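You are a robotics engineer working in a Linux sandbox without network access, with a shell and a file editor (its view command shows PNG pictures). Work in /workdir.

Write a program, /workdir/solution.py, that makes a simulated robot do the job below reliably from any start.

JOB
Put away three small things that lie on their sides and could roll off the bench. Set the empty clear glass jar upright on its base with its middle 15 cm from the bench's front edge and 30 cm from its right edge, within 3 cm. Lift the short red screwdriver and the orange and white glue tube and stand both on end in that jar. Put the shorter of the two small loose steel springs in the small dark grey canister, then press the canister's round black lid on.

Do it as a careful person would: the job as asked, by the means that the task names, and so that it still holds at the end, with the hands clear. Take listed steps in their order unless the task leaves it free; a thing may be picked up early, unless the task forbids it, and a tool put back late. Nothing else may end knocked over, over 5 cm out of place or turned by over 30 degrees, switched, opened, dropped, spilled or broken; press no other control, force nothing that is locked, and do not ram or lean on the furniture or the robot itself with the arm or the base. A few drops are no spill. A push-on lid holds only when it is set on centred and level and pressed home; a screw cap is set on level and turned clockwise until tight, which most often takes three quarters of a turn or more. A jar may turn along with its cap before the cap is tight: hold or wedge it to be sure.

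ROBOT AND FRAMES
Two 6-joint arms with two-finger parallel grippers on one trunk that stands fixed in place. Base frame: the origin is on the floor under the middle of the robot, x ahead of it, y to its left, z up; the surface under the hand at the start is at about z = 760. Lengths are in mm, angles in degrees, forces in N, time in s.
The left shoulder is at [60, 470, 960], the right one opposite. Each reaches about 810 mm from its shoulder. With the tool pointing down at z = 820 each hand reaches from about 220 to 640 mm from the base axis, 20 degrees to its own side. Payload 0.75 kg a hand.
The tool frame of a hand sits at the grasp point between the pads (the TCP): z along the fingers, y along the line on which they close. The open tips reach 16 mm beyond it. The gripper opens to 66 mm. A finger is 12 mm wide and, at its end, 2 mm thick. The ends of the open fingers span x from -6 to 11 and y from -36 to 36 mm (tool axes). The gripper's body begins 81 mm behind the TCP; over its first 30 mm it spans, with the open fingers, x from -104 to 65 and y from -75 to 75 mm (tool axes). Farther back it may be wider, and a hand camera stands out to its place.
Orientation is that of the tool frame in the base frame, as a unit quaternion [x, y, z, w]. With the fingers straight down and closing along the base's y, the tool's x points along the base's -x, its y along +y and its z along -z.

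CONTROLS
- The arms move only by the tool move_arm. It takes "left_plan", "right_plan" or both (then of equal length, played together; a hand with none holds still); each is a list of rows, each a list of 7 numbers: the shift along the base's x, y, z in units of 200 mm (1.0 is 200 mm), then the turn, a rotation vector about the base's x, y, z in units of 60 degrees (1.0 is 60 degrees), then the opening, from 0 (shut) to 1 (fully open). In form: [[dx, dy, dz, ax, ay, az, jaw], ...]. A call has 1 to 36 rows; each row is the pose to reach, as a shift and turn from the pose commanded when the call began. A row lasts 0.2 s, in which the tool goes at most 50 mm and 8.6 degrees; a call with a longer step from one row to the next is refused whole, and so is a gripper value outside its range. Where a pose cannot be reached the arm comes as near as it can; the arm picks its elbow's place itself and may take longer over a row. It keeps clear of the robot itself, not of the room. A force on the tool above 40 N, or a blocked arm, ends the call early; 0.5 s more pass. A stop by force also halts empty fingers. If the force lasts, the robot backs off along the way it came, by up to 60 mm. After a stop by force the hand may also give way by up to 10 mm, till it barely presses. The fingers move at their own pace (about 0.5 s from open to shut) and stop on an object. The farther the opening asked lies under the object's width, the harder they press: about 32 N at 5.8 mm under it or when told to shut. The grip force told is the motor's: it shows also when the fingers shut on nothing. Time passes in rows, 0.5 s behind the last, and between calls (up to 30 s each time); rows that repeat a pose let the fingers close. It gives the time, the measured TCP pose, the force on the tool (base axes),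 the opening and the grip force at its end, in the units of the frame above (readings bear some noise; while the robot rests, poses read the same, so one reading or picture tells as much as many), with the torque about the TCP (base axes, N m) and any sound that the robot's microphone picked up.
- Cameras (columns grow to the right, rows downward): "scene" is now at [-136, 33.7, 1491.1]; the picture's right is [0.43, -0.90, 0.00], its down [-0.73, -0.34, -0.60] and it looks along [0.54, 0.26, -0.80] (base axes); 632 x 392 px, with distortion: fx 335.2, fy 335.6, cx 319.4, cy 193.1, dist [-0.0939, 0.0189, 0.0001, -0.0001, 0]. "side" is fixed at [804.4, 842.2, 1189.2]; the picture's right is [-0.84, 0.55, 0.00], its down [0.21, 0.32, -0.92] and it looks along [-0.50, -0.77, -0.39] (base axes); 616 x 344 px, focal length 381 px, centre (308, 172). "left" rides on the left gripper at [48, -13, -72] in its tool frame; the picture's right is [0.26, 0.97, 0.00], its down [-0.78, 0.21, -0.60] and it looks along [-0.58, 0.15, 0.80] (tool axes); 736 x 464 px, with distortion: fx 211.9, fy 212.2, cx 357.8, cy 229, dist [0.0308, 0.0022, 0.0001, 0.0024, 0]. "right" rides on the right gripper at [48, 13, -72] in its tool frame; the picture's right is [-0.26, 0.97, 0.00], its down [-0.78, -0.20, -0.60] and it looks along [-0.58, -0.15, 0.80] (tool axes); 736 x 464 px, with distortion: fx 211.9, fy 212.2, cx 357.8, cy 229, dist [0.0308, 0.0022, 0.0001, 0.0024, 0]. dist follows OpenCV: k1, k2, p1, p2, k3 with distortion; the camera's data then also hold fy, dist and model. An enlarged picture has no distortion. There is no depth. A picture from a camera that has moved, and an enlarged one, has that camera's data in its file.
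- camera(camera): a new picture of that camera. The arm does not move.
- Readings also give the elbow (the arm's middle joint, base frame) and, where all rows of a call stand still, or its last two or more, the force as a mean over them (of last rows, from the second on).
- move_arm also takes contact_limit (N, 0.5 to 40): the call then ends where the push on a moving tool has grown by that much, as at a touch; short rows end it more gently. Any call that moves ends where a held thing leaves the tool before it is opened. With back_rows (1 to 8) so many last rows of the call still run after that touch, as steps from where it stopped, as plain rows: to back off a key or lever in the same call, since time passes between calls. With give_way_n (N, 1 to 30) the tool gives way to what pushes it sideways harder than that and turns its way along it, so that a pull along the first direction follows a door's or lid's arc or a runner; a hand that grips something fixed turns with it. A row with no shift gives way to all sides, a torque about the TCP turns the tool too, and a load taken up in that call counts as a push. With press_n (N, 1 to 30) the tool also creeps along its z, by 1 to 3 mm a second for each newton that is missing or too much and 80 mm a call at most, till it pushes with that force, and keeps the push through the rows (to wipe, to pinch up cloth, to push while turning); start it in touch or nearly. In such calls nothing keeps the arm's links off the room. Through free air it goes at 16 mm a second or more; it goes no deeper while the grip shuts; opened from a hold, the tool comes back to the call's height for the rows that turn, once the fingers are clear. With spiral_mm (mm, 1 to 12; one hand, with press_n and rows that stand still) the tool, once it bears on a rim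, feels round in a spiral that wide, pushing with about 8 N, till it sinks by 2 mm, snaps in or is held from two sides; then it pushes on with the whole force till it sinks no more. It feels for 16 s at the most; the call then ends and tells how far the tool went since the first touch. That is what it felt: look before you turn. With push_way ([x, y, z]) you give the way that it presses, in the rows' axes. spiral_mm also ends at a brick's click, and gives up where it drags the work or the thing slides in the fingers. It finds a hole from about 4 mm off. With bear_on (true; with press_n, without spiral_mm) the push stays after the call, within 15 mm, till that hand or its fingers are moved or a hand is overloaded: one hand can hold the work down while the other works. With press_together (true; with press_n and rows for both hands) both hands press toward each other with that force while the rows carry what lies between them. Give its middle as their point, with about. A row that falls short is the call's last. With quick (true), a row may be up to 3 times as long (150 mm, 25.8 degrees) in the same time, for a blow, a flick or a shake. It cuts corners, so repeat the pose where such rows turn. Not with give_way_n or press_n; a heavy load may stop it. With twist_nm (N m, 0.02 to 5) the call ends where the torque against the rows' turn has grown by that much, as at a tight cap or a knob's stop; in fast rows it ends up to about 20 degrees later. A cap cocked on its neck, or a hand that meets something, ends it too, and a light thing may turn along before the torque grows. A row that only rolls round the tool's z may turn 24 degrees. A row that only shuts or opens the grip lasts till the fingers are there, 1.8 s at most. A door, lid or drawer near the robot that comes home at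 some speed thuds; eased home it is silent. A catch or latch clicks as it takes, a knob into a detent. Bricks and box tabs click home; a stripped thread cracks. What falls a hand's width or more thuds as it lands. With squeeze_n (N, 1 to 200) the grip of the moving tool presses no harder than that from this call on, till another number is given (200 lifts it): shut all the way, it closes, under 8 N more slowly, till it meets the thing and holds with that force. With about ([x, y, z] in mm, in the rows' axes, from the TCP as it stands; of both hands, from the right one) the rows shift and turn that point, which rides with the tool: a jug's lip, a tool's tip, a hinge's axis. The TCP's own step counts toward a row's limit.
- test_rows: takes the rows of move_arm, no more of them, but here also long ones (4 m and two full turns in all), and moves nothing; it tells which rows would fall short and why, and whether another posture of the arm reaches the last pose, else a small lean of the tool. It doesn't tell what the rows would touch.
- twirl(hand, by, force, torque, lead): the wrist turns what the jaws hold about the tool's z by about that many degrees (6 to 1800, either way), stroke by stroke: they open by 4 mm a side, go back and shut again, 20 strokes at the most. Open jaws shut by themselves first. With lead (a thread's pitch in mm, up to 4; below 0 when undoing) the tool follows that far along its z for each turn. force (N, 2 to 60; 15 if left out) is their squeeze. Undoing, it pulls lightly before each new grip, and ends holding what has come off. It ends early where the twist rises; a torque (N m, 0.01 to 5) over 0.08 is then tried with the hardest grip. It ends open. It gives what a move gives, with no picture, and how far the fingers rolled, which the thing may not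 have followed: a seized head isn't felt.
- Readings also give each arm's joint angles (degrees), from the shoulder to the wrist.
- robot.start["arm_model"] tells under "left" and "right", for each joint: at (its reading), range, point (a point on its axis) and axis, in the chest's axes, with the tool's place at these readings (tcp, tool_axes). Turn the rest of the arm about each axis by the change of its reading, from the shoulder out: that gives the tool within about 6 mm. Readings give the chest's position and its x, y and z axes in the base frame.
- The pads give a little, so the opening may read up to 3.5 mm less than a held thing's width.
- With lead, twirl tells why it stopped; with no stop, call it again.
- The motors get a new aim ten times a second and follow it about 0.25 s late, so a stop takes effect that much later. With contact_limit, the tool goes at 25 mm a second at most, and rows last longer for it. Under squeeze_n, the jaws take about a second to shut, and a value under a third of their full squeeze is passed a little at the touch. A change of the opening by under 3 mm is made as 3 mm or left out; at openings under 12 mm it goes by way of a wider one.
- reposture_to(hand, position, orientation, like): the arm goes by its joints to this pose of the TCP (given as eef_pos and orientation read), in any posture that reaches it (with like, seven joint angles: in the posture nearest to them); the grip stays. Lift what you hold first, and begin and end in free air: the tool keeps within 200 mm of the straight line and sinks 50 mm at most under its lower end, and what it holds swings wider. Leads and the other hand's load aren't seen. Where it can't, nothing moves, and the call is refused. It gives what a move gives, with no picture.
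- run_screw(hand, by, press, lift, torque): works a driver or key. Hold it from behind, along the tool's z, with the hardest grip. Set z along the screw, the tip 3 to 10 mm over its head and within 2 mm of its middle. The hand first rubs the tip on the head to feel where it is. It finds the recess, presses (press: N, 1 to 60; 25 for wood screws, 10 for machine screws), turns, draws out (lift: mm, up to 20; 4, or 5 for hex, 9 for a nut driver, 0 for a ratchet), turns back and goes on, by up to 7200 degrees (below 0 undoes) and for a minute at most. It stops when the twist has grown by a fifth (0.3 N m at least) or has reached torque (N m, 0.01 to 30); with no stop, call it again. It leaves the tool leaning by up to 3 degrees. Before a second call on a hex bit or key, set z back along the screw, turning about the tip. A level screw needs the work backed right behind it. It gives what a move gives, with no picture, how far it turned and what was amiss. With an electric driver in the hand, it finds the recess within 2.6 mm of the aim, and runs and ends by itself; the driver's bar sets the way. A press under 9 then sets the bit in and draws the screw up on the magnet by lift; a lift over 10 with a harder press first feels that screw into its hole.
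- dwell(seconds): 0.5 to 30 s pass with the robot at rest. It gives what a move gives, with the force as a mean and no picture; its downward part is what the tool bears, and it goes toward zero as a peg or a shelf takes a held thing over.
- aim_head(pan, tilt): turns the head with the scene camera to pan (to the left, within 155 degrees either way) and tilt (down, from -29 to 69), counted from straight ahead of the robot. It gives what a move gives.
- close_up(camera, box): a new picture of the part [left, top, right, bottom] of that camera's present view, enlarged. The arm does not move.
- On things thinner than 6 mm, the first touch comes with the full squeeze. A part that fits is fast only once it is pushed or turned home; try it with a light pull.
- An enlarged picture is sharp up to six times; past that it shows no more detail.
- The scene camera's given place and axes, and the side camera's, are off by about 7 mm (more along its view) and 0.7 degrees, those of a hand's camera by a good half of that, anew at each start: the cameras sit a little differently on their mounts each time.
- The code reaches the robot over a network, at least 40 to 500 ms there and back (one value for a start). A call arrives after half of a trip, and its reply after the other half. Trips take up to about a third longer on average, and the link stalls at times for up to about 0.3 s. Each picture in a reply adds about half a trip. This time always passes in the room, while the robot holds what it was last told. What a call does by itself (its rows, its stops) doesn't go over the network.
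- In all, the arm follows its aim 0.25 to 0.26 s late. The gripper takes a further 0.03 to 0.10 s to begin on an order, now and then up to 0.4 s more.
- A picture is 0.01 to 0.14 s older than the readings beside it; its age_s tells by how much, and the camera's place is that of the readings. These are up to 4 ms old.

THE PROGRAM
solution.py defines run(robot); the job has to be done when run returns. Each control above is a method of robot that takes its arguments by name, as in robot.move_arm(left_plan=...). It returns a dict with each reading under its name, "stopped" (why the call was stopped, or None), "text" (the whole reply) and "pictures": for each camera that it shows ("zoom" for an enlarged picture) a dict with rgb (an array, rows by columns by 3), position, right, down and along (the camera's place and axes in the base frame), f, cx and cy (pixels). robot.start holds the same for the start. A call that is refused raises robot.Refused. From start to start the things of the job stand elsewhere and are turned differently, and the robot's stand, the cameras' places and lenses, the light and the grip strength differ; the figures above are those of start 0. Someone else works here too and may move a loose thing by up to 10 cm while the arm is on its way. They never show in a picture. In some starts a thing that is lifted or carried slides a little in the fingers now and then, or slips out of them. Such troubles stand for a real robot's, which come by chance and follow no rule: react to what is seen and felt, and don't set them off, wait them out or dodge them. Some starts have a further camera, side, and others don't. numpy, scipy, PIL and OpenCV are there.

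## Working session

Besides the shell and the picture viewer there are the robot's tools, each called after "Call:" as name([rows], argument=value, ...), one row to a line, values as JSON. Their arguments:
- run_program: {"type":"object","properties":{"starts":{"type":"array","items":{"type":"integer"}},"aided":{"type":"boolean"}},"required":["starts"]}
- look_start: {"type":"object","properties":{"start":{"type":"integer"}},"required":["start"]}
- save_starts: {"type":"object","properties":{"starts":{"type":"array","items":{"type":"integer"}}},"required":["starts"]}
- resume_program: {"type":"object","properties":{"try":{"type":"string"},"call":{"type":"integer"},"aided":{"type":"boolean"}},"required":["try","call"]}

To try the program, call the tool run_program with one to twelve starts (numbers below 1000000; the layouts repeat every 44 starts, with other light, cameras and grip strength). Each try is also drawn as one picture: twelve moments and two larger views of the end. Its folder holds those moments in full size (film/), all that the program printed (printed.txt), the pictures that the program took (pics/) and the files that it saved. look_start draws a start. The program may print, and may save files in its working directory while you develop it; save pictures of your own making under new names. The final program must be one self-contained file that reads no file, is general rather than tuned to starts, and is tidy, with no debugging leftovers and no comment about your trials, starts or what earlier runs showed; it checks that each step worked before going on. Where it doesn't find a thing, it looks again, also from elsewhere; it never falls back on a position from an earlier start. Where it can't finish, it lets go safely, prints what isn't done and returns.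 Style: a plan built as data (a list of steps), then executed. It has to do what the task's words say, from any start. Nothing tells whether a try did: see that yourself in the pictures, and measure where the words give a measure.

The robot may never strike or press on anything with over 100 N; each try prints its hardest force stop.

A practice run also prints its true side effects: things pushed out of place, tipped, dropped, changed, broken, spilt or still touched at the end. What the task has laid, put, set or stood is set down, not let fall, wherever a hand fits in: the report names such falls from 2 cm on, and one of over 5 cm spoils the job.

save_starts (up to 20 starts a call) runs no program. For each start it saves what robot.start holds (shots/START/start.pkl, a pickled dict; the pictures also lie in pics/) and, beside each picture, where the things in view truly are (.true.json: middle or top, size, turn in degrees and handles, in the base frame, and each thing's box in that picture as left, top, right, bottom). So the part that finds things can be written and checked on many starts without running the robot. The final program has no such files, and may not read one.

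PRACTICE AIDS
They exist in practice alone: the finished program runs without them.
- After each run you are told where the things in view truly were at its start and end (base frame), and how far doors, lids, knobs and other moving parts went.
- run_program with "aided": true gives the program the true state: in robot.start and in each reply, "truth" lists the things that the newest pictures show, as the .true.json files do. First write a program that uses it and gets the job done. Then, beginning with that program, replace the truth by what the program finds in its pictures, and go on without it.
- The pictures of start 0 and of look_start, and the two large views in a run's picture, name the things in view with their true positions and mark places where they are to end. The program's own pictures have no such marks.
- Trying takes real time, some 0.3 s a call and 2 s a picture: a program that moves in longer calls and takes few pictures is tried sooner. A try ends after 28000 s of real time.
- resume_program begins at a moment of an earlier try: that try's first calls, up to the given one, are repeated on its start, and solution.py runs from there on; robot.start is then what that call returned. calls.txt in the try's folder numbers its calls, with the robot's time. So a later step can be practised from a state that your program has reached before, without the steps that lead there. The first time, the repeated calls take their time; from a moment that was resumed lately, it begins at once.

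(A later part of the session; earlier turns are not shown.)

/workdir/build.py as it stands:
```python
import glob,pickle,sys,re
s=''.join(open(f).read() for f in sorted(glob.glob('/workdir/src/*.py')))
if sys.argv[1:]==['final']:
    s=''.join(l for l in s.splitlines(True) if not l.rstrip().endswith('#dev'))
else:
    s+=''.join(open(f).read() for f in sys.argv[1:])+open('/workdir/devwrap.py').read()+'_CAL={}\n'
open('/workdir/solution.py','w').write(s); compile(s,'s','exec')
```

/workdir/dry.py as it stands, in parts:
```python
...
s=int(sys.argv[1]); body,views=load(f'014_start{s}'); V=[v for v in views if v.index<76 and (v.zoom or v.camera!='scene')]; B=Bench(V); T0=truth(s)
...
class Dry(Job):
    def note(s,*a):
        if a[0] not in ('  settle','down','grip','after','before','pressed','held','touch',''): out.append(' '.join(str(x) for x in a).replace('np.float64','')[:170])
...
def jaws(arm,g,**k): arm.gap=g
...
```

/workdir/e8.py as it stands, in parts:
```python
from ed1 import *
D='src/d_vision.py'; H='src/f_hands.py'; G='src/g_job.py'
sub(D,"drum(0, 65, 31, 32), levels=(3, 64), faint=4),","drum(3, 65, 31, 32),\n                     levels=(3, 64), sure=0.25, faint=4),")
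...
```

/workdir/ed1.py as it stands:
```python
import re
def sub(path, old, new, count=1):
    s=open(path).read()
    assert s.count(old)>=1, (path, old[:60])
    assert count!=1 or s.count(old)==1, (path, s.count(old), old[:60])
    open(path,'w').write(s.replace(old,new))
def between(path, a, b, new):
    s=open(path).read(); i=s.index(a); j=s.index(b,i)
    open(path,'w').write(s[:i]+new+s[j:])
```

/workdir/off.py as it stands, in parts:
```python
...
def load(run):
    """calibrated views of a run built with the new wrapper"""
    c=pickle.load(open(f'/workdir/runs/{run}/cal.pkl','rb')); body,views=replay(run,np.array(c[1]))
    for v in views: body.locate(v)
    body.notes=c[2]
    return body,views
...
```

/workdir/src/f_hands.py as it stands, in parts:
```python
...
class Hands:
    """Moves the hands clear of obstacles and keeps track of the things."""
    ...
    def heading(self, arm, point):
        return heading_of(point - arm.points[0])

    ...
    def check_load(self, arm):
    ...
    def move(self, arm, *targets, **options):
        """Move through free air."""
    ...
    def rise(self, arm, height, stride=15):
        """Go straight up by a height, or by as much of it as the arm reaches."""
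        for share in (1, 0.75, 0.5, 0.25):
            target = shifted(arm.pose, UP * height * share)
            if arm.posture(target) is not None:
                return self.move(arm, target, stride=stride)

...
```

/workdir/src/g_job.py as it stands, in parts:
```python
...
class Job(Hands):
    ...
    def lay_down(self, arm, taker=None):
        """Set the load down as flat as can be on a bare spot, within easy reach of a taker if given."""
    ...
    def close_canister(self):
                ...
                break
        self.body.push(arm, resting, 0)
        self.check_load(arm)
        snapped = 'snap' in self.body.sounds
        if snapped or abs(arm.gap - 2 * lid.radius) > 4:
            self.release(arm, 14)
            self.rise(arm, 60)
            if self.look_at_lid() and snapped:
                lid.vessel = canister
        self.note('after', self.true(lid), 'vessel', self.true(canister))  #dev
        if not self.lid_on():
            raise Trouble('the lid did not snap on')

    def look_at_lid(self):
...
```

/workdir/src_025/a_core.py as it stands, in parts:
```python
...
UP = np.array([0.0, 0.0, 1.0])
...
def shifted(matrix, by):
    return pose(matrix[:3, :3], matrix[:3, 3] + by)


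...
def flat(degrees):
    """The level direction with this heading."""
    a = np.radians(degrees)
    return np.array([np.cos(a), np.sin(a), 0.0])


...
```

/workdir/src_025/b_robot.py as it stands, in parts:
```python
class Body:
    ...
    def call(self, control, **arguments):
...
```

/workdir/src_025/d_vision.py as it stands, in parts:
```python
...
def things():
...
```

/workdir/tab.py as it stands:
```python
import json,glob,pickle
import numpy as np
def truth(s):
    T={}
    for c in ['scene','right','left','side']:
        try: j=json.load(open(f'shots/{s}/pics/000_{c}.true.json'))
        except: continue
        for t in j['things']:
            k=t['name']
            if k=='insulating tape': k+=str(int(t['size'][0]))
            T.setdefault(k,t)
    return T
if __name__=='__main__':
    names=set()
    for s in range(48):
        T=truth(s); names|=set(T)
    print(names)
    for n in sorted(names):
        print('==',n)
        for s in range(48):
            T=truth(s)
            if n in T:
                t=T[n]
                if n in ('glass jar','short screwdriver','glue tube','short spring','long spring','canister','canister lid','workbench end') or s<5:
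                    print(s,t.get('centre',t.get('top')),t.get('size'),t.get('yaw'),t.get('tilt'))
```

```bash
cd /workdir; export OMP_NUM_THREADS=1; cat > e.py <<'E'
from ed1 import *
G='src/g_job.py'
sub(G,"""                lid.vessel = canister
        self.note('after'""","""                lid.vessel = canister
        else:  # the push has cocked it in the fingers; on the bench it lies level again
            self.rise(arm, 60)
            self.lay_down(arm)
        self.note('after'""")
E
python3 e.py; cat dry.py | head -60; python3 - <<'E'
import pickle,glob
for f in sorted(glob.glob('/workdir/runs/02[45]_start*/cal.pkl')):
    print(f[14:27],pickle.load(open(f,'rb'))[0][:30])
E
```

```text
# kinematic dry run: ideal robot, things where the layout has them
exec(open('off.py').read())
exec(open('devwrap.py').read().split('def _angles')[1].join(['def _angles','']));Hands.peek=lambda *a:None
from tab import truth
s=int(sys.argv[1]); body,views=load(f'014_start{s}'); V=[v for v in views if v.index<76 and (v.zoom or v.camera!='scene')]; B=Bench(V); T0=truth(s)
N={'jar':'glass jar','canister':'canister','lid':'canister lid','screwdriver':'short screwdriver','tube':'glue tube','spring':'short spring'}
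sh=np.array(T0['workbench end']['top'])-[300,0,760]; B.forget(np.array(T0["canister"]["centre"]),35); B.forget(np.array(T0["glass jar"]["centre"]),49); B.forget(sh+[320,-110,760],36)
class Dry(Job):
    def note(s,*a):
        if a[0] not in ('  settle','down','grip','after','before','pressed','held','touch',''): out.append(' '.join(str(x) for x in a).replace('np.float64','')[:170])
    def true(s,t): return ''
    def refit(s,*a): return True
    def inspect(s,*a): pass
    def see_inside(s,v,a,t):
        t.known,t.vessel=True,v
        if v.name=='canister': t.middle=v.at(18)
        return True
    def pictures(s,*a): return [None]
    def grip(s,arm,thing,w,f,**k): arm.gap=w; arm.load=Load(thing,arm.pose)
def go(arm,*targets,stride=40,**k):
    path=body.route(arm,targets,stride); arm.told,arm.joints=path[-1]
    for t,j in path:
        if arm.room(j)<10: out.append(f'!! room {arm.name} {np.degrees(j).round()}'); break
def jaws(arm,g,**k): arm.gap=g
def press(*a,**k): body.sounds="snap"; return 0
body.call=lambda *a,**k:None; body.go=go; body.jaws=jaws; body.zoom=lambda *a:None; body.press=press; body.push=press; glint=lambda *a:1; body.reply={'text':'','stopped':None}
def setup(lay):
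    T=truth(lay)
    J=Dry(Fake(body.robot.start)); J.body=body; J.arms=list(body.arms.values()); J.bench=B
    for a in J.arms: a.load=None; go(a,PARK[a.name])
    for n,hd,c in (('jar',0,None),('canister',0,None),('lid',0,[320,-110]),('screwdriver',7,[584,402]),('tube',-68,[587,441]),('spring',21,[586,304])):
        c=T[N[n]]['centre'][:2] if c is None else c+sh[:2]; t=J.things[n]; t.middle,t.axis=t.resting(c[0],c[1],np.radians(hd)); t.known=True
    return J
if __name__=='__main__':
  for lay in map(int,sys.argv[2:] or [s]):
    out=[]; t=time.time(); J=setup(lay)
    try:
        for a in J.arms: J.feel_bench(a)
        for st in PLAN[1:]: t1=time.time(); st.action(J,*st.details); out.append(f'== {st.what} {st.done(J,*st.details)} {time.time()-t1:.0f}s')
        J.finish()
    except Trouble as e: out.append('TROUBLE '+str(e))
    print(lay,round(time.time()-t),'s:','\n'.join(out))
024_start124/ ([431.8, 343.3, 1038.2], [18.8
024_start125/ ([353.9, 272.6, 1056.4], [33.9
024_start126/ ([423.6, 359.7, 1035.6], [16.9
024_start127/ ([303.1, 289.2, 1119.6], [36.7
024_start128/ ([297.5, 192.7, 1098.0], [49.5
024_start129/ ([391.1, 310.1, 1093.5], [25.8
024_start130/ ([324.6, 263.9, 1060.6], [37.9
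024_start131/ ([415.2, 417.4, 1049.2], [8.4,
024_start132/ ([320.3, 268.7, 1101.9], [37.6
024_start133/ ([303.4, 182.9, 1086.2], [49.7
024_start134/ ([298.2, 191.4, 1102.8], [49.5
024_start135/ ([399.6, 370.2, 1098.3], [16.4
025_start136/ ([409.5, 288.9, 1054.8], [27.3
025_start137/ ([416.5, 294.3, 1061.1], [26.2
025_start138/ ([330.1, 257.9, 1120.8], [38.2
025_start139/ ([382.0, 428.5, 1034.6], [7.4,
025_start140/ ([372.3, 267.7, 1056.5], [33.0
025_start141/ ([303.7, 183.1, 1113.7], [49.7
025_start142/ ([383.1, 303.0, 1059.0], [27.3
025_start143/ ([363.1, 359.0, 1061.5], [20.2
025_start144/ ([355.1, 221.0, 1012.0], [40.1
025_start145/ ([292.3, 200.0, 1123.0], [49.3
025_start146/ ([415.4, 322.0, 1052.8], [22.7
025_start147/ ([408.2, 304.5, 1051.2], [25.4
```

```bash
cd /workdir; export OMP_NUM_THREADS=1; sed -i 's/;Hands.peek=lambda \*a:None/;Hands.check_still_there=lambda *a:None/' dry.py; python3 dry.py 0 0 | grep -E '==|TROUBLE'; cat > exp10.py <<'E'

_FAULTS = {409.5: 'screwdriver low,tube lift,spring low,lid aim', 416.5: 'screwdriver lift,tube low,spring lift,lid lift',
           330.1: 'screwdriver pass,lid carry', 382.0: 'tube pass,lid aim', 372.3: 'spring pass,lid over',
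           303.7: 'screwdriver carry,lid low', 383.1: 'tube carry', 363.1: 'spring carry,lid aim',
           355.1: 'screwdriver over,spring over', 292.3: 'tube over,lid carry',
           415.4: 'spring lift,tube lift,screwdriver lift', 408.2: 'spring pass,tube pass,lid over'}
def _fault(s, arm, stage):
    if not hasattr(s, 'faults'):
        s.faults = _FAULTS.get(s.body.robot.start['left_eef_pos'][0], '').split(',')
    key = arm.load and next(k for k, t in s.things.items() if t is arm.load.thing) + ' ' + stage
    if key in s.faults:
        s.faults.remove(key); s.note('FAULT', key); return True
def _drop(s, arm):
    s.body.jaws(arm, arm.gap + 14); s.body.call('dwell', seconds=1.0); s.body.jaws(arm, 0); s.body.call('dwell', seconds=1.5); s.check_load(arm)
_rise, _inspect, _still, _down = Hands.rise, Hands.inspect, Hands.check_still_there, Hands.touch_down
def _rise2(s, arm, height, **k):
    if height == 70 and _fault(s, arm, 'low'):
        _rise(s, arm, 18); _drop(s, arm)
    _rise(s, arm, height, **k)
    if height == 70 and _fault(s, arm, 'lift'): _drop(s, arm)
def _inspect2(s, arm, *cameras):
    if _fault(s, arm, 'pass' if len(cameras) == 3 else 'carry'): _drop(s, arm)
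    _inspect(s, arm, *cameras)
def _still2(s, vessel, arm):
    if _fault(s, arm, 'over'): _drop(s, arm)
    _still(s, vessel, arm)
def _down2(s, arm, tool, beyond):
    if beyond == 3.0 and _fault(s, arm, 'aim'):
        tool = shifted(tool, 6 * flat(s.heading(arm, tool[:3, 3]) + 90 * (int(s.body.robot.start['left_eef_pos'][0]) % 3)))
        s.move(arm, shifted(tool, UP * 4))
    return _down(s, arm, tool, beyond)
Hands.rise, Hands.inspect, Hands.check_still_there, Hands.touch_down = _rise2, _inspect2, _still2, _down2
E
python3 build.py exp10.py
```

```text
== set the jar at its place True 2s
== stand the screwdriver in the jar True 3s
== stand the glue tube in the jar True 10s
== put the short spring in the canister True 2s
== press the lid on the canister True 1s
== look over the result True 1s
```

Call:
run_program(starts=[136,137,138,139,140,141,142,143,144,145,146,147], aided=true)

```text
start 136: the program ran to its end; ended at 860 s after 481 calls; force stops 0; side effects: none; picture: runs/027_start136/film.png
truly, at the start (base frame, mm): glass jar middle [497.0, -36.0, 792.0], turned 7.0 degrees; workbench end top [350.0, 0.0, 760.0], turned -90.0 degrees; short screwdriver middle [632.0, 403.0, 770.0], turned -99.0 degrees; glue tube middle [635.0, 439.0, 767.0], turned 23.0 degrees; short spring middle [636.0, 304.0, 764.0], turned -69.0 degrees; canister middle [412.0, -55.0, 784.0], turned 88.0 degrees; soldering iron middle [459.0, 295.0, 837.0], turned 28.0 degrees; handle rest middle [339.0, 230.0, 808.0], turned -152.0 degrees; slip-joint pliers middle [455.0, 272.0, 768.0], turned -155.0 degrees; slip-joint pliers handle middle [445.0, 246.0, 768.0], turned to 0.0 degrees (shut 0.0, open 28.0); insulating tape middle [443.0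, 408.0, 786.0], turned -90.0 degrees; insulating tape middle [452.0, 395.0, 768.0], turned -90.0 degrees; tape scrap middle [497.0, 382.0, 766.0], turned -90.0 degrees; canister lid middle [370.0, -110.0, 763.0], turned -90.0 degrees; iron stand middle [544.0, 355.0, 807.0], turned -165.0 degrees; cloth tape middle [529.0, 146.0, 784.0], turned -90.0 degrees
truly, at the end (base frame, mm): glass jar middle [406.0, 106.0, 792.0], turned 14.0 degrees; workbench end top [350.0, 0.0, 760.0], turned -90.0 degrees; short screwdriver middle [398.0, 117.0, 811.0], turned 178.0 degrees; glue tube middle [412.0, 100.0, 795.0], turned 153.0 degrees; short spring middle [410.0, -58.0, 777.0], turned -154.0 degrees; canister middle [409.0, -59.0, 784.0], turned 87.0 degrees; insulating tape middle [443.0, 408.0, 786.0], turned -90.0 degrees; guitar string middle [401.0, 609.0, 767.0]; soldering iron middle [461.0, 296.0, 836.0], turned 28.0 degrees; insulating tape middle [452.0, 395.0, 768.0], turned -90.0 degrees; long-nose pliers middle [518.0, 464.0, 766.0], turned -173.0 degrees; long-nose pliers handle middle [499.0, 448.0, 766.0], turned to -0.0 degrees (shut 0.0, open 28.0); guitar string middle [402.0, 677.0, 777.0]; large screwdriver middle [591.0, 548.0, 773.0], turned -65.0 degrees; sixth tuner key middle [559.0, 550.0, 795.0], turned to -0.0 degrees (shut 0.0, open 360.0); tape scrap middle [497.0, 382.0, 766.0], turned -90.0 degrees
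truly, parts that move: slip-joint pliers handle turns from 0 (shut) to 28 (open) degrees: 0 at the start, 0 to 0 on the way, 0 at the end; long-nose pliers handle turns from 0 (shut) to 28 (open) degrees: -0 at the start, -0 to -0 on the way, -0 at the end; sixth tuner key turns from 0 (shut) to 360 (open) degrees: -0 at the start, -0 to -0 on the way, -0 at the end; fifth tuner key turns from 0 (shut) to 360 (open) degrees: -0 at the start, -0 to -0 on the way, -0 at the end; third tuner key turns from 0 (shut) to 360 (open) degrees: -0 at the start, -0 to -0 on the way, -0 at the end; second tuner key turns from 0 (shut) to 360 (open) degrees: -0 at the start, -0 to -0 on the way, -0 at the end; fourth tuner key turns from 0 (shut) to 360 (open) degrees: -0 at the start, -0 to -0 on the way, -0 at the end; first tuner key turns from 0 (shut) to 360 (open) degrees: -0 at the start, -0 to -0 on the way, -0 at the end
Could not stand the screwdriver in the jar at this try: the screwdriver slipped out of the fingers.
Could not stand the glue tube in the jar at this try: the glue tube slipped out of the fingers.
Could not put the short spring in the canister at this try: the short spring slipped out of the fingers.
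Could not press the lid on the canister at this try: the lid did not snap on.
real s 1387

start 137: the program ran to its end; ended at 1178 s after 588 calls; force stops 0; side effects: none; picture: runs/027_start137/film.png
truly, at the start (base frame, mm): glass jar middle [378.0, -81.0, 792.0], turned 99.0 degrees; workbench end top [300.0, 0.0, 760.0], turned -90.0 degrees; short screwdriver middle [582.0, 403.0, 770.0], turned -99.0 degrees; glue tube middle [585.0, 439.0, 767.0], turned 23.0 degrees; short spring middle [586.0, 304.0, 764.0], turned -69.0 degrees; canister middle [286.0, -27.0, 784.0], turned -87.0 degrees; soldering iron middle [409.0, 295.0, 837.0], turned 28.0 degrees; canister lid middle [320.0, -110.0, 763.0], turned -90.0 degrees; slip-joint pliers middle [405.0, 272.0, 768.0], turned -155.0 degrees; lid middle [542.0, -59.0, 824.0], turned -155.0 degrees; slip-joint pliers handle middle [395.0, 246.0, 768.0], turned to 0.0 degrees (shut 0.0, open 28.0); insulating tape middle [393.0, 408.0, 786.0], turned -90.0 degrees; iron stand middle [494.0, 355.0, 807.0], turned -165.0 degrees; handle rest middle [289.0, 230.0, 808.0], turned -152.0 degrees; insulating tape middle [402.0, 395.0, 768.0], turned -90.0 degrees; tape scrap middle [447.0, 382.0, 766.0], turned -90.0 degrees
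truly, at the end (base frame, mm): glass jar middle [361.0, 94.0, 792.0], turned 128.0 degrees; workbench end top [300.0, 0.0, 760.0], turned -90.0 degrees; short screwdriver middle [354.0, 107.0, 811.0], turned -137.0 degrees; glue tube middle [366.0, 83.0, 795.0], turned 92.0 degrees; short spring middle [288.0, -27.0, 777.0], turned -51.0 degrees; canister middle [286.0, -31.0, 784.0], turned -87.0 degrees; insulating tape middle [393.0, 408.0, 786.0], turned -90.0 degrees; soldering iron middle [410.0, 295.0, 836.0], turned 28.0 degrees; guitar string middle [351.0, 609.0, 767.0]; insulating tape middle [402.0, 395.0, 768.0], turned -90.0 degrees; long-nose pliers middle [468.0, 464.0, 766.0], turned -173.0 degrees; long-nose pliers handle middle [449.0, 448.0, 766.0], turned to -0.0 degrees (shut 0.0, open 28.0); large screwdriver middle [541.0, 548.0, 773.0], turned -65.0 degrees; guitar string middle [352.0, 677.0, 777.0]; fifth tuner key middle [536.0, 537.0, 795.0], turned to -0.0 degrees (shut 0.0, open 360.0); tape scrap middle [447.0, 382.0, 766.0], turned -90.0 degrees
truly, parts that move: slip-joint pliers handle turns from 0 (shut) to 28 (open) degrees: 0 at the start, 0 to 0 on the way, 0 at the end; long-nose pliers handle turns from 0 (shut) to 28 (open) degrees: -0 at the start, -0 to -0 on the way, -0 at the end; sixth tuner key turns from 0 (shut) to 360 (open) degrees: -0 at the start, -0 to -0 on the way, -0 at the end; fifth tuner key turns from 0 (shut) to 360 (open) degrees: -0 at the start, -0 to -0 on the way, -0 at the end; fourth tuner key turns from 0 (shut) to 360 (open) degrees: -0 at the start, -0 to -0 on the way, -0 at the end; third tuner key turns from 0 (shut) to 360 (open) degrees: -0 at the start, -0 to -0 on the way, -0 at the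 end; second tuner key turns from 0 (shut) to 360 (open) degrees: -0 at the start, -0 to -0 on the way, -0 at the end; first tuner key turns from 0 (shut) to 360 (open) degrees: -0 at the start, -0 to -0 on the way, -0 at the end
Could not stand the screwdriver in the jar at this try: the screwdriver slipped out of the fingers.
Could not stand the glue tube in the jar at this try: the glue tube slipped out of the fingers.
Could not put the short spring in the canister at this try: the short spring slipped out of the fingers.
Could not press the lid on the canister at this try: the canister lid slipped out of the fingers.
real s 1551

start 138: the program ran to its end; ended at 792 s after 472 calls; force stops 0; side effects: canister was pushed out of place; picture: runs/027_start138/film.png
truly, at the start (base frame, mm): glass jar middle [396.0, -4.0, 792.0], turned 177.0 degrees; workbench end top [300.0, 50.0, 760.0], turned -90.0 degrees; short screwdriver middle [582.0, 453.0, 770.0], turned -99.0 degrees; glue tube middle [585.0, 489.0, 767.0], turned 23.0 degrees; short spring middle [586.0, 355.0, 764.0], turned -69.0 degrees; canister middle [305.0, 45.0, 784.0], turned 119.0 degrees; canister lid middle [320.0, -60.0, 763.0], turned -90.0 degrees; lid middle [542.0, -9.0, 824.0], turned -155.0 degrees; flux jar middle [542.0, -9.0, 794.0], turned -155.0 degrees; soldering iron middle [409.0, 345.0, 837.0], turned 28.0 degrees; drilling block middle [566.0, 82.0, 802.0], turned -152.0 degrees; handle rest middle [289.0, 280.0, 808.0], turned -152.0 degrees; cloth tape middle [479.0, 196.0, 784.0], turned -90.0 degrees; slip-joint pliers handle middle [395.0, 296.0, 768.0], turned to 0.0 degrees (shut 0.0, open 28.0); slip-joint pliers middle [405.0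, 322.0, 768.0], turned -155.0 degrees; bag of cable middle [691.0, -61.0, 831.0], turned -90.0 degrees
truly, at the end (base frame, mm): glass jar middle [364.0, 151.0, 792.0], turned -179.0 degrees; workbench end top [300.0, 50.0, 760.0], turned -90.0 degrees; short screwdriver middle [353.0, 161.0, 811.0], turned 81.0 degrees; glue tube middle [370.0, 145.0, 795.0], turned 109.0 degrees; short spring middle [247.0, -45.0, 777.0], turned -136.0 degrees; canister middle [245.0, -50.0, 784.0], turned 3.0 degrees; soldering iron middle [409.0, 345.0, 837.0], turned 28.0 degrees; insulating tape middle [393.0, 458.0, 786.0], turned -90.0 degrees; insulating tape middle [402.0, 445.0, 768.0], turned -90.0 degrees; long-nose pliers handle middle [449.0, 498.0, 766.0], turned to -0.0 degrees (shut 0.0, open 28.0); long-nose pliers middle [467.0, 514.0, 766.0], turned -173.0 degrees; tape scrap middle [447.0, 432.0, 766.0], turned -90.0 degrees; large screwdriver middle [541.0, 598.0, 773.0], turned -65.0 degrees; sixth tuner key middle [509.0, 601.0, 795.0], turned to -0.0 degrees (shut 0.0, open 360.0); iron stand middle [494.0, 405.0, 807.0], turned -165.0 degrees; slip-joint pliers middle [405.0, 322.0, 768.0], turned -155.0 degrees
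truly, parts that move: slip-joint pliers handle turns from 0 (shut) to 28 (open) degrees: 0 at the start, 0 to 0 on the way, 0 at the end; long-nose pliers handle turns from 0 (shut) to 28 (open) degrees: -0 at the start, -0 to -0 on the way, -0 at the end; sixth tuner key turns from 0 (shut) to 360 (open) degrees: -0 at the start, -0 to -0 on the way, -0 at the end; second tuner key turns from 0 (shut) to 360 (open) degrees: -0 at the start, -0 to -0 on the way, -0 at the end; third tuner key turns from 0 (shut) to 360 (open) degrees: -0 at the start, -0 to -0 on the way, -0 at the end; first tuner key turns from 0 (shut) to 360 (open) degrees: -0 at the start, -0 to -0 on the way, -0 at the end; fourth tuner key turns from 0 (shut) to 360 (open) degrees: -0 at the start, -0 to -0 on the way, -0 at the end; fifth tuner key turns from 0 (shut) to 360 (open) degrees: -0 at the start, -0 to -0 on the way, -0 at the end
Could not stand the screwdriver in the jar at this try: the screwdriver slipped out of the fingers.
Could not press the lid on the canister at this try: the canister lid slipped out of the fingers.
Could not press the lid on the canister at this try: the canister has been moved.
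real s 1303

start 139: the program ran to its end; ended at 813 s after 436 calls; force stops 0; side effects: none; picture: runs/027_start139/film.png
truly, at the start (base frame, mm): glass jar middle [441.0, -4.0, 792.0], turned 172.0 degrees; workbench end top [300.0, 50.0, 760.0], turned -90.0 degrees; short screwdriver middle [582.0, 453.0, 770.0], turned -99.0 degrees; glue tube middle [585.0, 489.0, 767.0], turned 23.0 degrees; short spring middle [586.0, 354.0, 764.0], turned -69.0 degrees; canister middle [294.0, 136.0, 784.0], turned 121.0 degrees; soldering iron middle [409.0, 345.0, 837.0], turned 28.0 degrees; canister lid middle [320.0, -60.0, 763.0], turned -90.0 degrees; insulating tape middle [393.0, 458.0, 786.0], turned -90.0 degrees; lid middle [542.0, -9.0, 824.0], turned -155.0 degrees; insulating tape middle [402.0, 445.0, 768.0], turned -90.0 degrees; tape scrap middle [447.0, 432.0, 766.0], turned -90.0 degrees; iron stand middle [494.0, 405.0, 807.0], turned -165.0 degrees; long-nose pliers handle middle [449.0, 498.0, 766.0], turned to -0.0 degrees (shut 0.0, open 28.0); slip-joint pliers middle [405.0, 322.0, 768.0], turned -155.0 degrees; long-nose pliers middle [468.0, 514.0, 766.0], turned -173.0 degrees
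truly, at the end (base frame, mm): glass jar middle [374.0, 147.0, 792.0], turned 173.0 degrees; workbench end top [300.0, 50.0, 760.0], turned -90.0 degrees; short screwdriver middle [363.0, 157.0, 811.0], turned 112.0 degrees; glue tube middle [380.0, 142.0, 795.0], turned 73.0 degrees; short spring middle [294.0, 140.0, 777.0], turned 105.0 degrees; canister middle [294.0, 139.0, 784.0], turned 122.0 degrees; soldering iron middle [409.0, 345.0, 837.0], turned 28.0 degrees; insulating tape middle [393.0, 458.0, 786.0], turned -90.0 degrees; insulating tape middle [402.0, 445.0, 768.0], turned -90.0 degrees; long-nose pliers handle middle [449.0, 498.0, 766.0], turned to -0.0 degrees (shut 0.0, open 28.0); long-nose pliers middle [468.0, 514.0, 766.0], turned -173.0 degrees; tape scrap middle [447.0, 432.0, 766.0], turned -90.0 degrees; large screwdriver middle [541.0, 598.0, 773.0], turned -65.0 degrees; guitar string middle [351.0, 659.0, 767.0]; sixth tuner key middle [509.0, 600.0, 795.0], turned to -0.0 degrees (shut 0.0, open 360.0); iron stand middle [494.0, 405.0, 807.0], turned -165.0 degrees
truly, parts that move: long-nose pliers handle turns from 0 (shut) to 28 (open) degrees: -0 at the start, -0 to -0 on the way, -0 at the end; slip-joint pliers handle turns from 0 (shut) to 28 (open) degrees: 0 at the start, 0 to 0 on the way, 0 at the end; sixth tuner key turns from 0 (shut) to 360 (open) degrees: -0 at the start, -0 to -0 on the way, -0 at the end; second tuner key turns from 0 (shut) to 360 (open) degrees: -0 at the start, -0 to -0 on the way, -0 at the end; third tuner key turns from 0 (shut) to 360 (open) degrees: -0 at the start, -0 to -0 on the way, -0 at the end; first tuner key turns from 0 (shut) to 360 (open) degrees: -0 at the start, -0 to -0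 on the way, -0 at the end; fourth tuner key turns from 0 (shut) to 360 (open) degrees: -0 at the start, -0 to -0 on the way, -0 at the end; fifth tuner key turns from 0 (shut) to 360 (open) degrees: -0 at the start, -0 to -0 on the way, -0 at the end
Could not stand the glue tube in the jar at this try: the glue tube slipped out of the fingers.
Could not press the lid on the canister at this try: the lid did not snap on.
real s 1332

start 140: the program ran to its end; ended at 1702 s after 887 calls; force stops 0; side effects: none; picture: runs/027_start140/film.png
truly, at the start (base frame, mm): glass jar middle [414.0, -28.0, 792.0], turned 110.0 degrees; workbench end top [300.0, 0.0, 760.0], turned -90.0 degrees; short screwdriver middle [582.0, 403.0, 770.0], turned -99.0 degrees; glue tube middle [585.0, 439.0, 767.0], turned 23.0 degrees; short spring middle [586.0, 304.0, 764.0], turned -69.0 degrees; canister middle [249.0, 29.0, 784.0], turned -115.0 degrees; soldering iron middle [409.0, 295.0, 837.0], turned 28.0 degrees; canister lid middle [320.0, -110.0, 763.0], turned -90.0 degrees; lid middle [542.0, -59.0, 824.0], turned -155.0 degrees; handle rest middle [289.0, 230.0, 808.0], turned -152.0 degrees; slip-joint pliers middle [405.0, 272.0, 768.0], turned -155.0 degrees; slip-joint pliers handle middle [395.0, 246.0, 768.0], turned to 0.0 degrees (shut 0.0, open 28.0); flux jar middle [542.0, -59.0, 794.0], turned -155.0 degrees; insulating tape middle [393.0, 408.0, 786.0], turned -90.0 degrees; insulating tape middle [402.0, 395.0, 768.0], turned -90.0 degrees; drilling block middle [566.0, 31.0, 802.0], turned -152.0 degrees
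truly, at the end (base frame, mm): glass jar middle [358.0, 99.0, 792.0], turned 114.0 degrees; workbench end top [300.0, 0.0, 760.0], turned -90.0 degrees; short screwdriver middle [352.0, 112.0, 811.0], turned -137.0 degrees; glue tube middle [360.0, 91.0, 795.0], turned 142.0 degrees; short spring middle [347.0, -101.0, 764.0], turned -11.0 degrees; canister middle [249.0, 29.0, 784.0], turned -115.0 degrees; insulating tape middle [393.0, 408.0, 786.0], turned -90.0 degrees; soldering iron middle [410.0, 295.0, 837.0], turned 28.0 degrees; insulating tape middle [402.0, 395.0, 768.0], turned -90.0 degrees; long-nose pliers middle [468.0, 464.0, 766.0], turned -173.0 degrees; long-nose pliers handle middle [449.0, 448.0, 766.0], turned to -0.0 degrees (shut 0.0, open 28.0); sixth tuner key middle [509.0, 550.0, 795.0], turned to -0.0 degrees (shut 0.0, open 360.0); large screwdriver middle [541.0, 548.0, 773.0], turned -65.0 degrees; fifth tuner key middle [536.0, 537.0, 795.0], turned to -0.0 degrees (shut 0.0, open 360.0); tape scrap middle [447.0, 382.0, 766.0], turned -90.0 degrees; guitar string middle [352.0, 677.0, 777.0]
truly, parts that move: slip-joint pliers handle turns from 0 (shut) to 28 (open) degrees: 0 at the start, 0 to 0 on the way, 0 at the end; long-nose pliers handle turns from 0 (shut) to 28 (open) degrees: -0 at the start, -0 to -0 on the way, -0 at the end; sixth tuner key turns from 0 (shut) to 360 (open) degrees: -0 at the start, -0 to -0 on the way, -0 at the end; fifth tuner key turns from 0 (shut) to 360 (open) degrees: -0 at the start, -0 to -0 on the way, -0 at the end; fourth tuner key turns from 0 (shut) to 360 (open) degrees: -0 at the start, -0 to -0 on the way, -0 at the end; third tuner key turns from 0 (shut) to 360 (open) degrees: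 -0 at the start, -0 to -0 on the way, -0 at the end; second tuner key turns from 0 (shut) to 360 (open) degrees: -0 at the start, -0 to -0 on the way, -0 at the end; first tuner key turns from 0 (shut) to 360 (open) degrees: -0 at the start, -0 to -0 on the way, -0 at the end
Could not put the short spring in the canister at this try: the short spring slipped out of the fingers.
Could not put the short spring in the canister at this try: the short spring was not found.
Could not put the short spring in the canister at this try: the short spring was not found.
Could not put the short spring in the canister at this try: the short spring was not found.
Could not put the short spring in the canister at this try: the short spring was not found.
Could not put the short spring in the canister at this try: the short spring was not found.
Not done: put the short spring in the canister.
Not done: press the lid on the canister.
Not done: look over the result.
real s 2077

start 141: the program ran to its end; ended at 777 s after 386 calls; force stops 0; side effects: none; picture: runs/027_start141/film.png
truly, at the start (base frame, mm): glass jar middle [394.0, -52.0, 792.0], turned -173.0 degrees; workbench end top [300.0, 0.0, 760.0], turned -90.0 degrees; short screwdriver middle [582.0, 403.0, 770.0], turned -99.0 degrees; glue tube middle [585.0, 439.0, 767.0], turned 23.0 degrees; short spring middle [586.0, 304.0, 764.0], turned -69.0 degrees; canister middle [294.0, -38.0, 784.0], turned -160.0 degrees; canister lid middle [320.0, -110.0, 763.0], turned -90.0 degrees; lid middle [542.0, -59.0, 824.0], turned -155.0 degrees; soldering iron middle [409.0, 295.0, 837.0], turned 28.0 degrees; flux jar middle [542.0, -59.0, 794.0], turned -155.0 degrees; handle rest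 middle [289.0, 230.0, 808.0], turned -152.0 degrees; drilling block middle [566.0, 31.0, 802.0], turned -152.0 degrees; cloth tape middle [479.0, 146.0, 784.0], turned -90.0 degrees; slip-joint pliers handle middle [395.0, 246.0, 768.0], turned to 0.0 degrees (shut 0.0, open 28.0); slip-joint pliers middle [405.0, 272.0, 768.0], turned -155.0 degrees; long spring middle [506.0, 217.0, 764.0], turned -55.0 degrees
truly, at the end (base frame, mm): glass jar middle [369.0, 96.0, 792.0], turned -171.0 degrees; workbench end top [300.0, 0.0, 760.0], turned -90.0 degrees; short screwdriver middle [380.0, 101.0, 811.0], turned -113.0 degrees; glue tube middle [360.0, 92.0, 795.0], turned 54.0 degrees; short spring middle [288.0, -41.0, 777.0], turned -88.0 degrees; canister middle [291.0, -43.0, 784.0], turned -161.0 degrees; insulating tape middle [393.0, 408.0, 786.0], turned -90.0 degrees; guitar string middle [351.0, 609.0, 767.0]; soldering iron middle [409.0, 295.0, 837.0], turned 28.0 degrees; insulating tape middle [402.0, 395.0, 768.0], turned -90.0 degrees; long-nose pliers middle [468.0, 464.0, 766.0], turned -173.0 degrees; long-nose pliers handle middle [449.0, 448.0, 766.0], turned to -0.0 degrees (shut 0.0, open 28.0); large screwdriver middle [541.0, 548.0, 773.0], turned -65.0 degrees; sixth tuner key middle [509.0, 550.0, 795.0], turned to -0.0 degrees (shut 0.0, open 360.0); guitar string middle [352.0, 677.0, 777.0]; tape scrap middle [447.0, 382.0, 766.0], turned -90.0 degrees
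truly, parts that move: slip-joint pliers handle turns from 0 (shut) to 28 (open) degrees: 0 at the start, 0 to 0 on the way, 0 at the end; long-nose pliers handle turns from 0 (shut) to 28 (open) degrees: -0 at the start, -0 to -0 on the way, -0 at the end; sixth tuner key turns from 0 (shut) to 360 (open) degrees: -0 at the start, -0 to -0 on the way, -0 at the end; fifth tuner key turns from 0 (shut) to 360 (open) degrees: -0 at the start, -0 to -0 on the way, -0 at the end; fourth tuner key turns from 0 (shut) to 360 (open) degrees: -0 at the start, -0 to -0 on the way, -0 at the end; third tuner key turns from 0 (shut) to 360 (open) degrees: -0 at the start, -0 to -0 on the way, -0 at the end; second tuner key turns from 0 (shut) to 360 (open) degrees: -0 at the start, -0 to -0 on the way, -0 at the end; first tuner key turns from 0 (shut) to 360 (open) degrees: -0 at the start, -0 to -0 on the way, -0 at the end
Could not stand the screwdriver in the jar at this try: the screwdriver slipped out of the fingers.
Could not press the lid on the canister at this try: the canister lid slipped out of the fingers.
real s 1240

start 142: the program ran to its end; ended at 641 s after 318 calls; force stops 0; side effects: none; picture: runs/027_start142/film.png
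truly, at the start (base frame, mm): glass jar middle [463.0, -57.0, 792.0], turned -93.0 degrees; workbench end top [300.0, 0.0, 760.0], turned -90.0 degrees; short screwdriver middle [582.0, 403.0, 770.0], turned -99.0 degrees; glue tube middle [585.0, 439.0, 767.0], turned 23.0 degrees; short spring middle [586.0, 304.0, 764.0], turned -69.0 degrees; canister middle [358.0, 35.0, 784.0], turned 69.0 degrees; soldering iron middle [409.0, 295.0, 837.0], turned 28.0 degrees; canister lid middle [320.0, -110.0, 763.0], turned -90.0 degrees; lid middle [542.0, -59.0, 824.0], turned -155.0 degrees; handle rest middle [289.0, 230.0, 808.0], turned -152.0 degrees; slip-joint pliers middle [405.0, 272.0, 768.0], turned -155.0 degrees; insulating tape middle [393.0, 408.0, 786.0], turned -90.0 degrees; slip-joint pliers handle middle [395.0, 246.0, 768.0], turned to 0.0 degrees (shut 0.0, open 28.0); flux jar middle [542.0, -59.0, 794.0], turned -155.0 degrees; insulating tape middle [402.0, 395.0, 768.0], turned -90.0 degrees; tape scrap middle [447.0, 382.0, 766.0], turned -90.0 degrees
truly, at the end (base frame, mm): glass jar middle [358.0, 111.0, 792.0], turned -53.0 degrees; workbench end top [300.0, 0.0, 760.0], turned -90.0 degrees; short screwdriver middle [349.0, 122.0, 811.0], turned -139.0 degrees; glue tube middle [368.0, 95.0, 795.0], turned 142.0 degrees; short spring middle [360.0, 33.0, 777.0], turned -145.0 degrees; canister middle [357.0, 31.0, 784.0], turned 71.0 degrees; insulating tape middle [393.0, 408.0, 786.0], turned -90.0 degrees; soldering iron middle [410.0, 295.0, 837.0], turned 28.0 degrees; guitar string middle [351.0, 609.0, 767.0]; insulating tape middle [402.0, 395.0, 768.0], turned -90.0 degrees; long-nose pliers middle [468.0, 464.0,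 766.0], turned -173.0 degrees; long-nose pliers handle middle [449.0, 448.0, 766.0], turned to -0.0 degrees (shut 0.0, open 28.0); sixth tuner key middle [509.0, 550.0, 795.0], turned to -0.0 degrees (shut 0.0, open 360.0); large screwdriver middle [541.0, 548.0, 773.0], turned -65.0 degrees; guitar string middle [352.0, 677.0, 777.0]; fifth tuner key middle [536.0, 537.0, 795.0], turned to -0.0 degrees (shut 0.0, open 360.0)
truly, parts that move: slip-joint pliers handle turns from 0 (shut) to 28 (open) degrees: 0 at the start, 0 to 0 on the way, 0 at the end; long-nose pliers handle turns from 0 (shut) to 28 (open) degrees: -0 at the start, -0 to -0 on the way, -0 at the end; sixth tuner key turns from 0 (shut) to 360 (open) degrees: -0 at the start, -0 to -0 on the way, -0 at the end; fifth tuner key turns from 0 (shut) to 360 (open) degrees: -0 at the start, -0 to -0 on the way, -0 at the end; fourth tuner key turns from 0 (shut) to 360 (open) degrees: -0 at the start, -0 to -0 on the way, -0 at the end; third tuner key turns from 0 (shut) to 360 (open) degrees: -0 at the start, -0 to -0 on the way, -0 at the end; second tuner key turns from 0 (shut) to 360 (open) degrees: -0 at the start, -0 to -0 on the way, -0 at the end; first tuner key turns from 0 (shut) to 360 (open) degrees: -0 at the start, -0 to -0 on the way, -0 at the end
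Could not stand the glue tube in the jar at this try: the glue tube slipped out of the fingers.
real s 1132

start 143: the program ran to its end; ended at 749 s after 430 calls; force stops 0; side effects: none; picture: runs/027_start143/film.png
truly, at the start (base frame, mm): glass jar middle [390.0, 21.0, 792.0], turned -27.0 degrees; workbench end top [300.0, 50.0, 760.0], turned -90.0 degrees; short screwdriver middle [582.0, 453.0, 770.0], turned -99.0 degrees; glue tube middle [585.0, 489.0, 767.0], turned 23.0 degrees; short spring middle [586.0, 355.0, 764.0], turned -69.0 degrees; canister middle [231.0, 145.0, 784.0], turned -39.0 degrees; soldering iron middle [409.0, 345.0, 837.0], turned 28.0 degrees; canister lid middle [320.0, -60.0, 763.0], turned -90.0 degrees; handle rest middle [289.0, 280.0, 808.0], turned -152.0 degrees; insulating tape middle [393.0, 458.0, 786.0], turned -90.0 degrees; slip-joint pliers middle [405.0, 322.0, 768.0], turned -155.0 degrees; slip-joint pliers handle middle [395.0, 296.0, 768.0], turned to 0.0 degrees (shut 0.0, open 28.0); insulating tape middle [402.0, 445.0, 768.0], turned -90.0 degrees; tape scrap middle [447.0, 432.0, 766.0], turned -90.0 degrees; iron stand middle [494.0, 405.0, 807.0], turned -165.0 degrees; lid middle [542.0, -9.0, 824.0], turned -155.0 degrees
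truly, at the end (base frame, mm): glass jar middle [360.0, 149.0, 792.0], turned -20.0 degrees; workbench end top [300.0, 50.0, 760.0], turned -90.0 degrees; short screwdriver middle [350.0, 158.0, 811.0], turned 111.0 degrees; glue tube middle [364.0, 142.0, 795.0], turned 144.0 degrees; short spring middle [253.0, 111.0, 773.0], turned 142.0 degrees; canister middle [232.0, 147.0, 784.0], turned -39.0 degrees; soldering iron middle [409.0, 345.0, 837.0], turned 28.0 degrees; insulating tape middle [393.0, 458.0, 786.0], turned -90.0 degrees; insulating tape middle [402.0, 445.0, 768.0], turned -90.0 degrees; long-nose pliers handle middle [449.0, 498.0, 766.0], turned to -0.0 degrees (shut 0.0, open 28.0); long-nose pliers middle [467.0, 514.0, 766.0], turned -173.0 degrees; tape scrap middle [447.0, 432.0, 766.0], turned -90.0 degrees; large screwdriver middle [541.0, 598.0, 773.0], turned -65.0 degrees; sixth tuner key middle [509.0, 601.0, 795.0], turned to -0.0 degrees (shut 0.0, open 360.0); iron stand middle [494.0, 405.0, 807.0], turned -165.0 degrees; slip-joint pliers middle [405.0, 322.0, 768.0], turned -155.0 degrees
truly, parts that move: slip-joint pliers handle turns from 0 (shut) to 28 (open) degrees: 0 at the start, 0 to 0 on the way, 0 at the end; long-nose pliers handle turns from 0 (shut) to 28 (open) degrees: -0 at the start, -0 to -0 on the way, -0 at the end; sixth tuner key turns from 0 (shut) to 360 (open) degrees: -0 at the start, -0 to -0 on the way, -0 at the end; fifth tuner key turns from 0 (shut) to 360 (open) degrees: -0 at the start, -0 to -0 on the way, -0 at the end; second tuner key turns from 0 (shut) to 360 (open) degrees: -0 at the start, -0 to -0 on the way, -0 at the end; third tuner key turns from 0 (shut) to 360 (open) degrees: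 -0 at the start, -0 to -0 on the way, -0 at the end; first tuner key turns from 0 (shut) to 360 (open) degrees: -0 at the start, -0 to -0 on the way, -0 at the end; fourth tuner key turns from 0 (shut) to 360 (open) degrees: -0 at the start, -0 to -0 on the way, -0 at the end
Could not put the short spring in the canister at this try: the short spring slipped out of the fingers.
Could not press the lid on the canister at this try: the lid did not snap on.
real s 1281

start 144: the program ran to its end; ended at 736 s after 351 calls; force stops 0; side effects: none; picture: runs/027_start144/film.png
truly, at the start (base frame, mm): glass jar middle [444.0, -79.0, 792.0], turned 133.0 degrees; workbench end top [300.0, 0.0, 760.0], turned -90.0 degrees; short screwdriver middle [582.0, 403.0, 770.0], turned -99.0 degrees; glue tube middle [585.0, 439.0, 767.0], turned 23.0 degrees; short spring middle [586.0, 304.0, 764.0], turned -69.0 degrees; canister middle [293.0, -30.0, 784.0], turned 121.0 degrees; soldering iron middle [409.0, 295.0, 837.0], turned 28.0 degrees; handle rest middle [289.0, 230.0, 808.0], turned -152.0 degrees; canister lid middle [320.0, -110.0, 763.0], turned -90.0 degrees; slip-joint pliers handle middle [395.0, 246.0, 768.0], turned to 0.0 degrees (shut 0.0, open 28.0); slip-joint pliers middle [405.0, 272.0, 768.0], turned -155.0 degrees; cloth tape middle [479.0, 146.0, 784.0], turned -90.0 degrees; lid middle [542.0, -59.0, 824.0], turned -155.0 degrees; long spring middle [506.0, 217.0, 764.0], turned -55.0 degrees; flux jar middle [542.0, -59.0, 794.0], turned -155.0 degrees; insulating tape middle [393.0, 408.0, 786.0], turned -90.0 degrees
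truly, at the end (base frame, mm): glass jar middle [358.0, 108.0, 792.0], turned 175.0 degrees; workbench end top [300.0, 0.0, 760.0], turned -90.0 degrees; short screwdriver middle [357.0, 121.0, 808.0], turned -146.0 degrees; glue tube middle [356.0, 97.0, 795.0], turned 117.0 degrees; short spring middle [364.0, -61.0, 777.0], turned -143.0 degrees; canister middle [368.0, -57.0, 784.0], turned 124.0 degrees; insulating tape middle [393.0, 408.0, 786.0], turned -90.0 degrees; guitar string middle [351.0, 609.0, 767.0]; soldering iron middle [410.0, 295.0, 837.0], turned 28.0 degrees; insulating tape middle [402.0, 395.0, 768.0], turned -90.0 degrees; long-nose pliers middle [468.0, 464.0, 766.0], turned -173.0 degrees; long-nose pliers handle middle [449.0, 448.0, 766.0], turned to -0.0 degrees (shut 0.0, open 28.0); large screwdriver middle [541.0, 548.0, 773.0], turned -65.0 degrees; sixth tuner key middle [509.0, 550.0, 795.0], turned to -0.0 degrees (shut 0.0, open 360.0); guitar string middle [352.0, 677.0, 777.0]; tape scrap middle [447.0, 382.0, 766.0], turned -90.0 degrees
truly, parts that move: slip-joint pliers handle turns from 0 (shut) to 28 (open) degrees: 0 at the start, 0 to 0 on the way, 0 at the end; long-nose pliers handle turns from 0 (shut) to 28 (open) degrees: -0 at the start, -0 to -0 on the way, -0 at the end; sixth tuner key turns from 0 (shut) to 360 (open) degrees: -0 at the start, -0 to -0 on the way, -0 at the end; fifth tuner key turns from 0 (shut) to 360 (open) degrees: -0 at the start, -0 to -0 on the way, -0 at the end; fourth tuner key turns from 0 (shut) to 360 (open) degrees: -0 at the start, -0 to -0 on the way, -0 at the end; third tuner key turns from 0 (shut) to 360 (open) degrees: -0 at the start, -0 to -0 on the way, -0 at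 the end; second tuner key turns from 0 (shut) to 360 (open) degrees: -0 at the start, -0 to -0 on the way, -0 at the end; first tuner key turns from 0 (shut) to 360 (open) degrees: -0 at the start, -0 to -0 on the way, -0 at the end
Could not stand the screwdriver in the jar at this try: the screwdriver slipped out of the fingers.
Could not put the short spring in the canister at this try: the short spring slipped out of the fingers.
real s 1184

start 145: the program ran to its end; ended at 832 s after 548 calls; force stops 1, the hardest at 40 N; side effects: none; picture: runs/027_start145/film.png
truly, at the start (base frame, mm): glass jar middle [382.0, -69.0, 792.0], turned 15.0 degrees; workbench end top [300.0, 0.0, 760.0], turned -90.0 degrees; short screwdriver middle [582.0, 403.0, 770.0], turned -99.0 degrees; glue tube middle [585.0, 439.0, 767.0], turned 23.0 degrees; short spring middle [586.0, 304.0, 764.0], turned -69.0 degrees; canister middle [292.0, 20.0, 784.0], turned 7.0 degrees; canister lid middle [320.0, -110.0, 763.0], turned -90.0 degrees; soldering iron middle [409.0, 295.0, 837.0], turned 28.0 degrees; handle rest middle [289.0, 230.0, 808.0], turned -152.0 degrees; lid middle [542.0, -59.0, 824.0], turned -155.0 degrees; flux jar middle [542.0, -59.0, 794.0], turned -155.0 degrees; cloth tape middle [479.0, 146.0, 784.0], turned -90.0 degrees; slip-joint pliers handle middle [395.0, 246.0, 768.0], turned to 0.0 degrees (shut 0.0, open 28.0); drilling block middle [566.0, 31.0, 802.0], turned -152.0 degrees; slip-joint pliers middle [405.0, 272.0, 768.0], turned -155.0 degrees; insulating tape middle [393.0, 408.0, 786.0], turned -90.0 degrees
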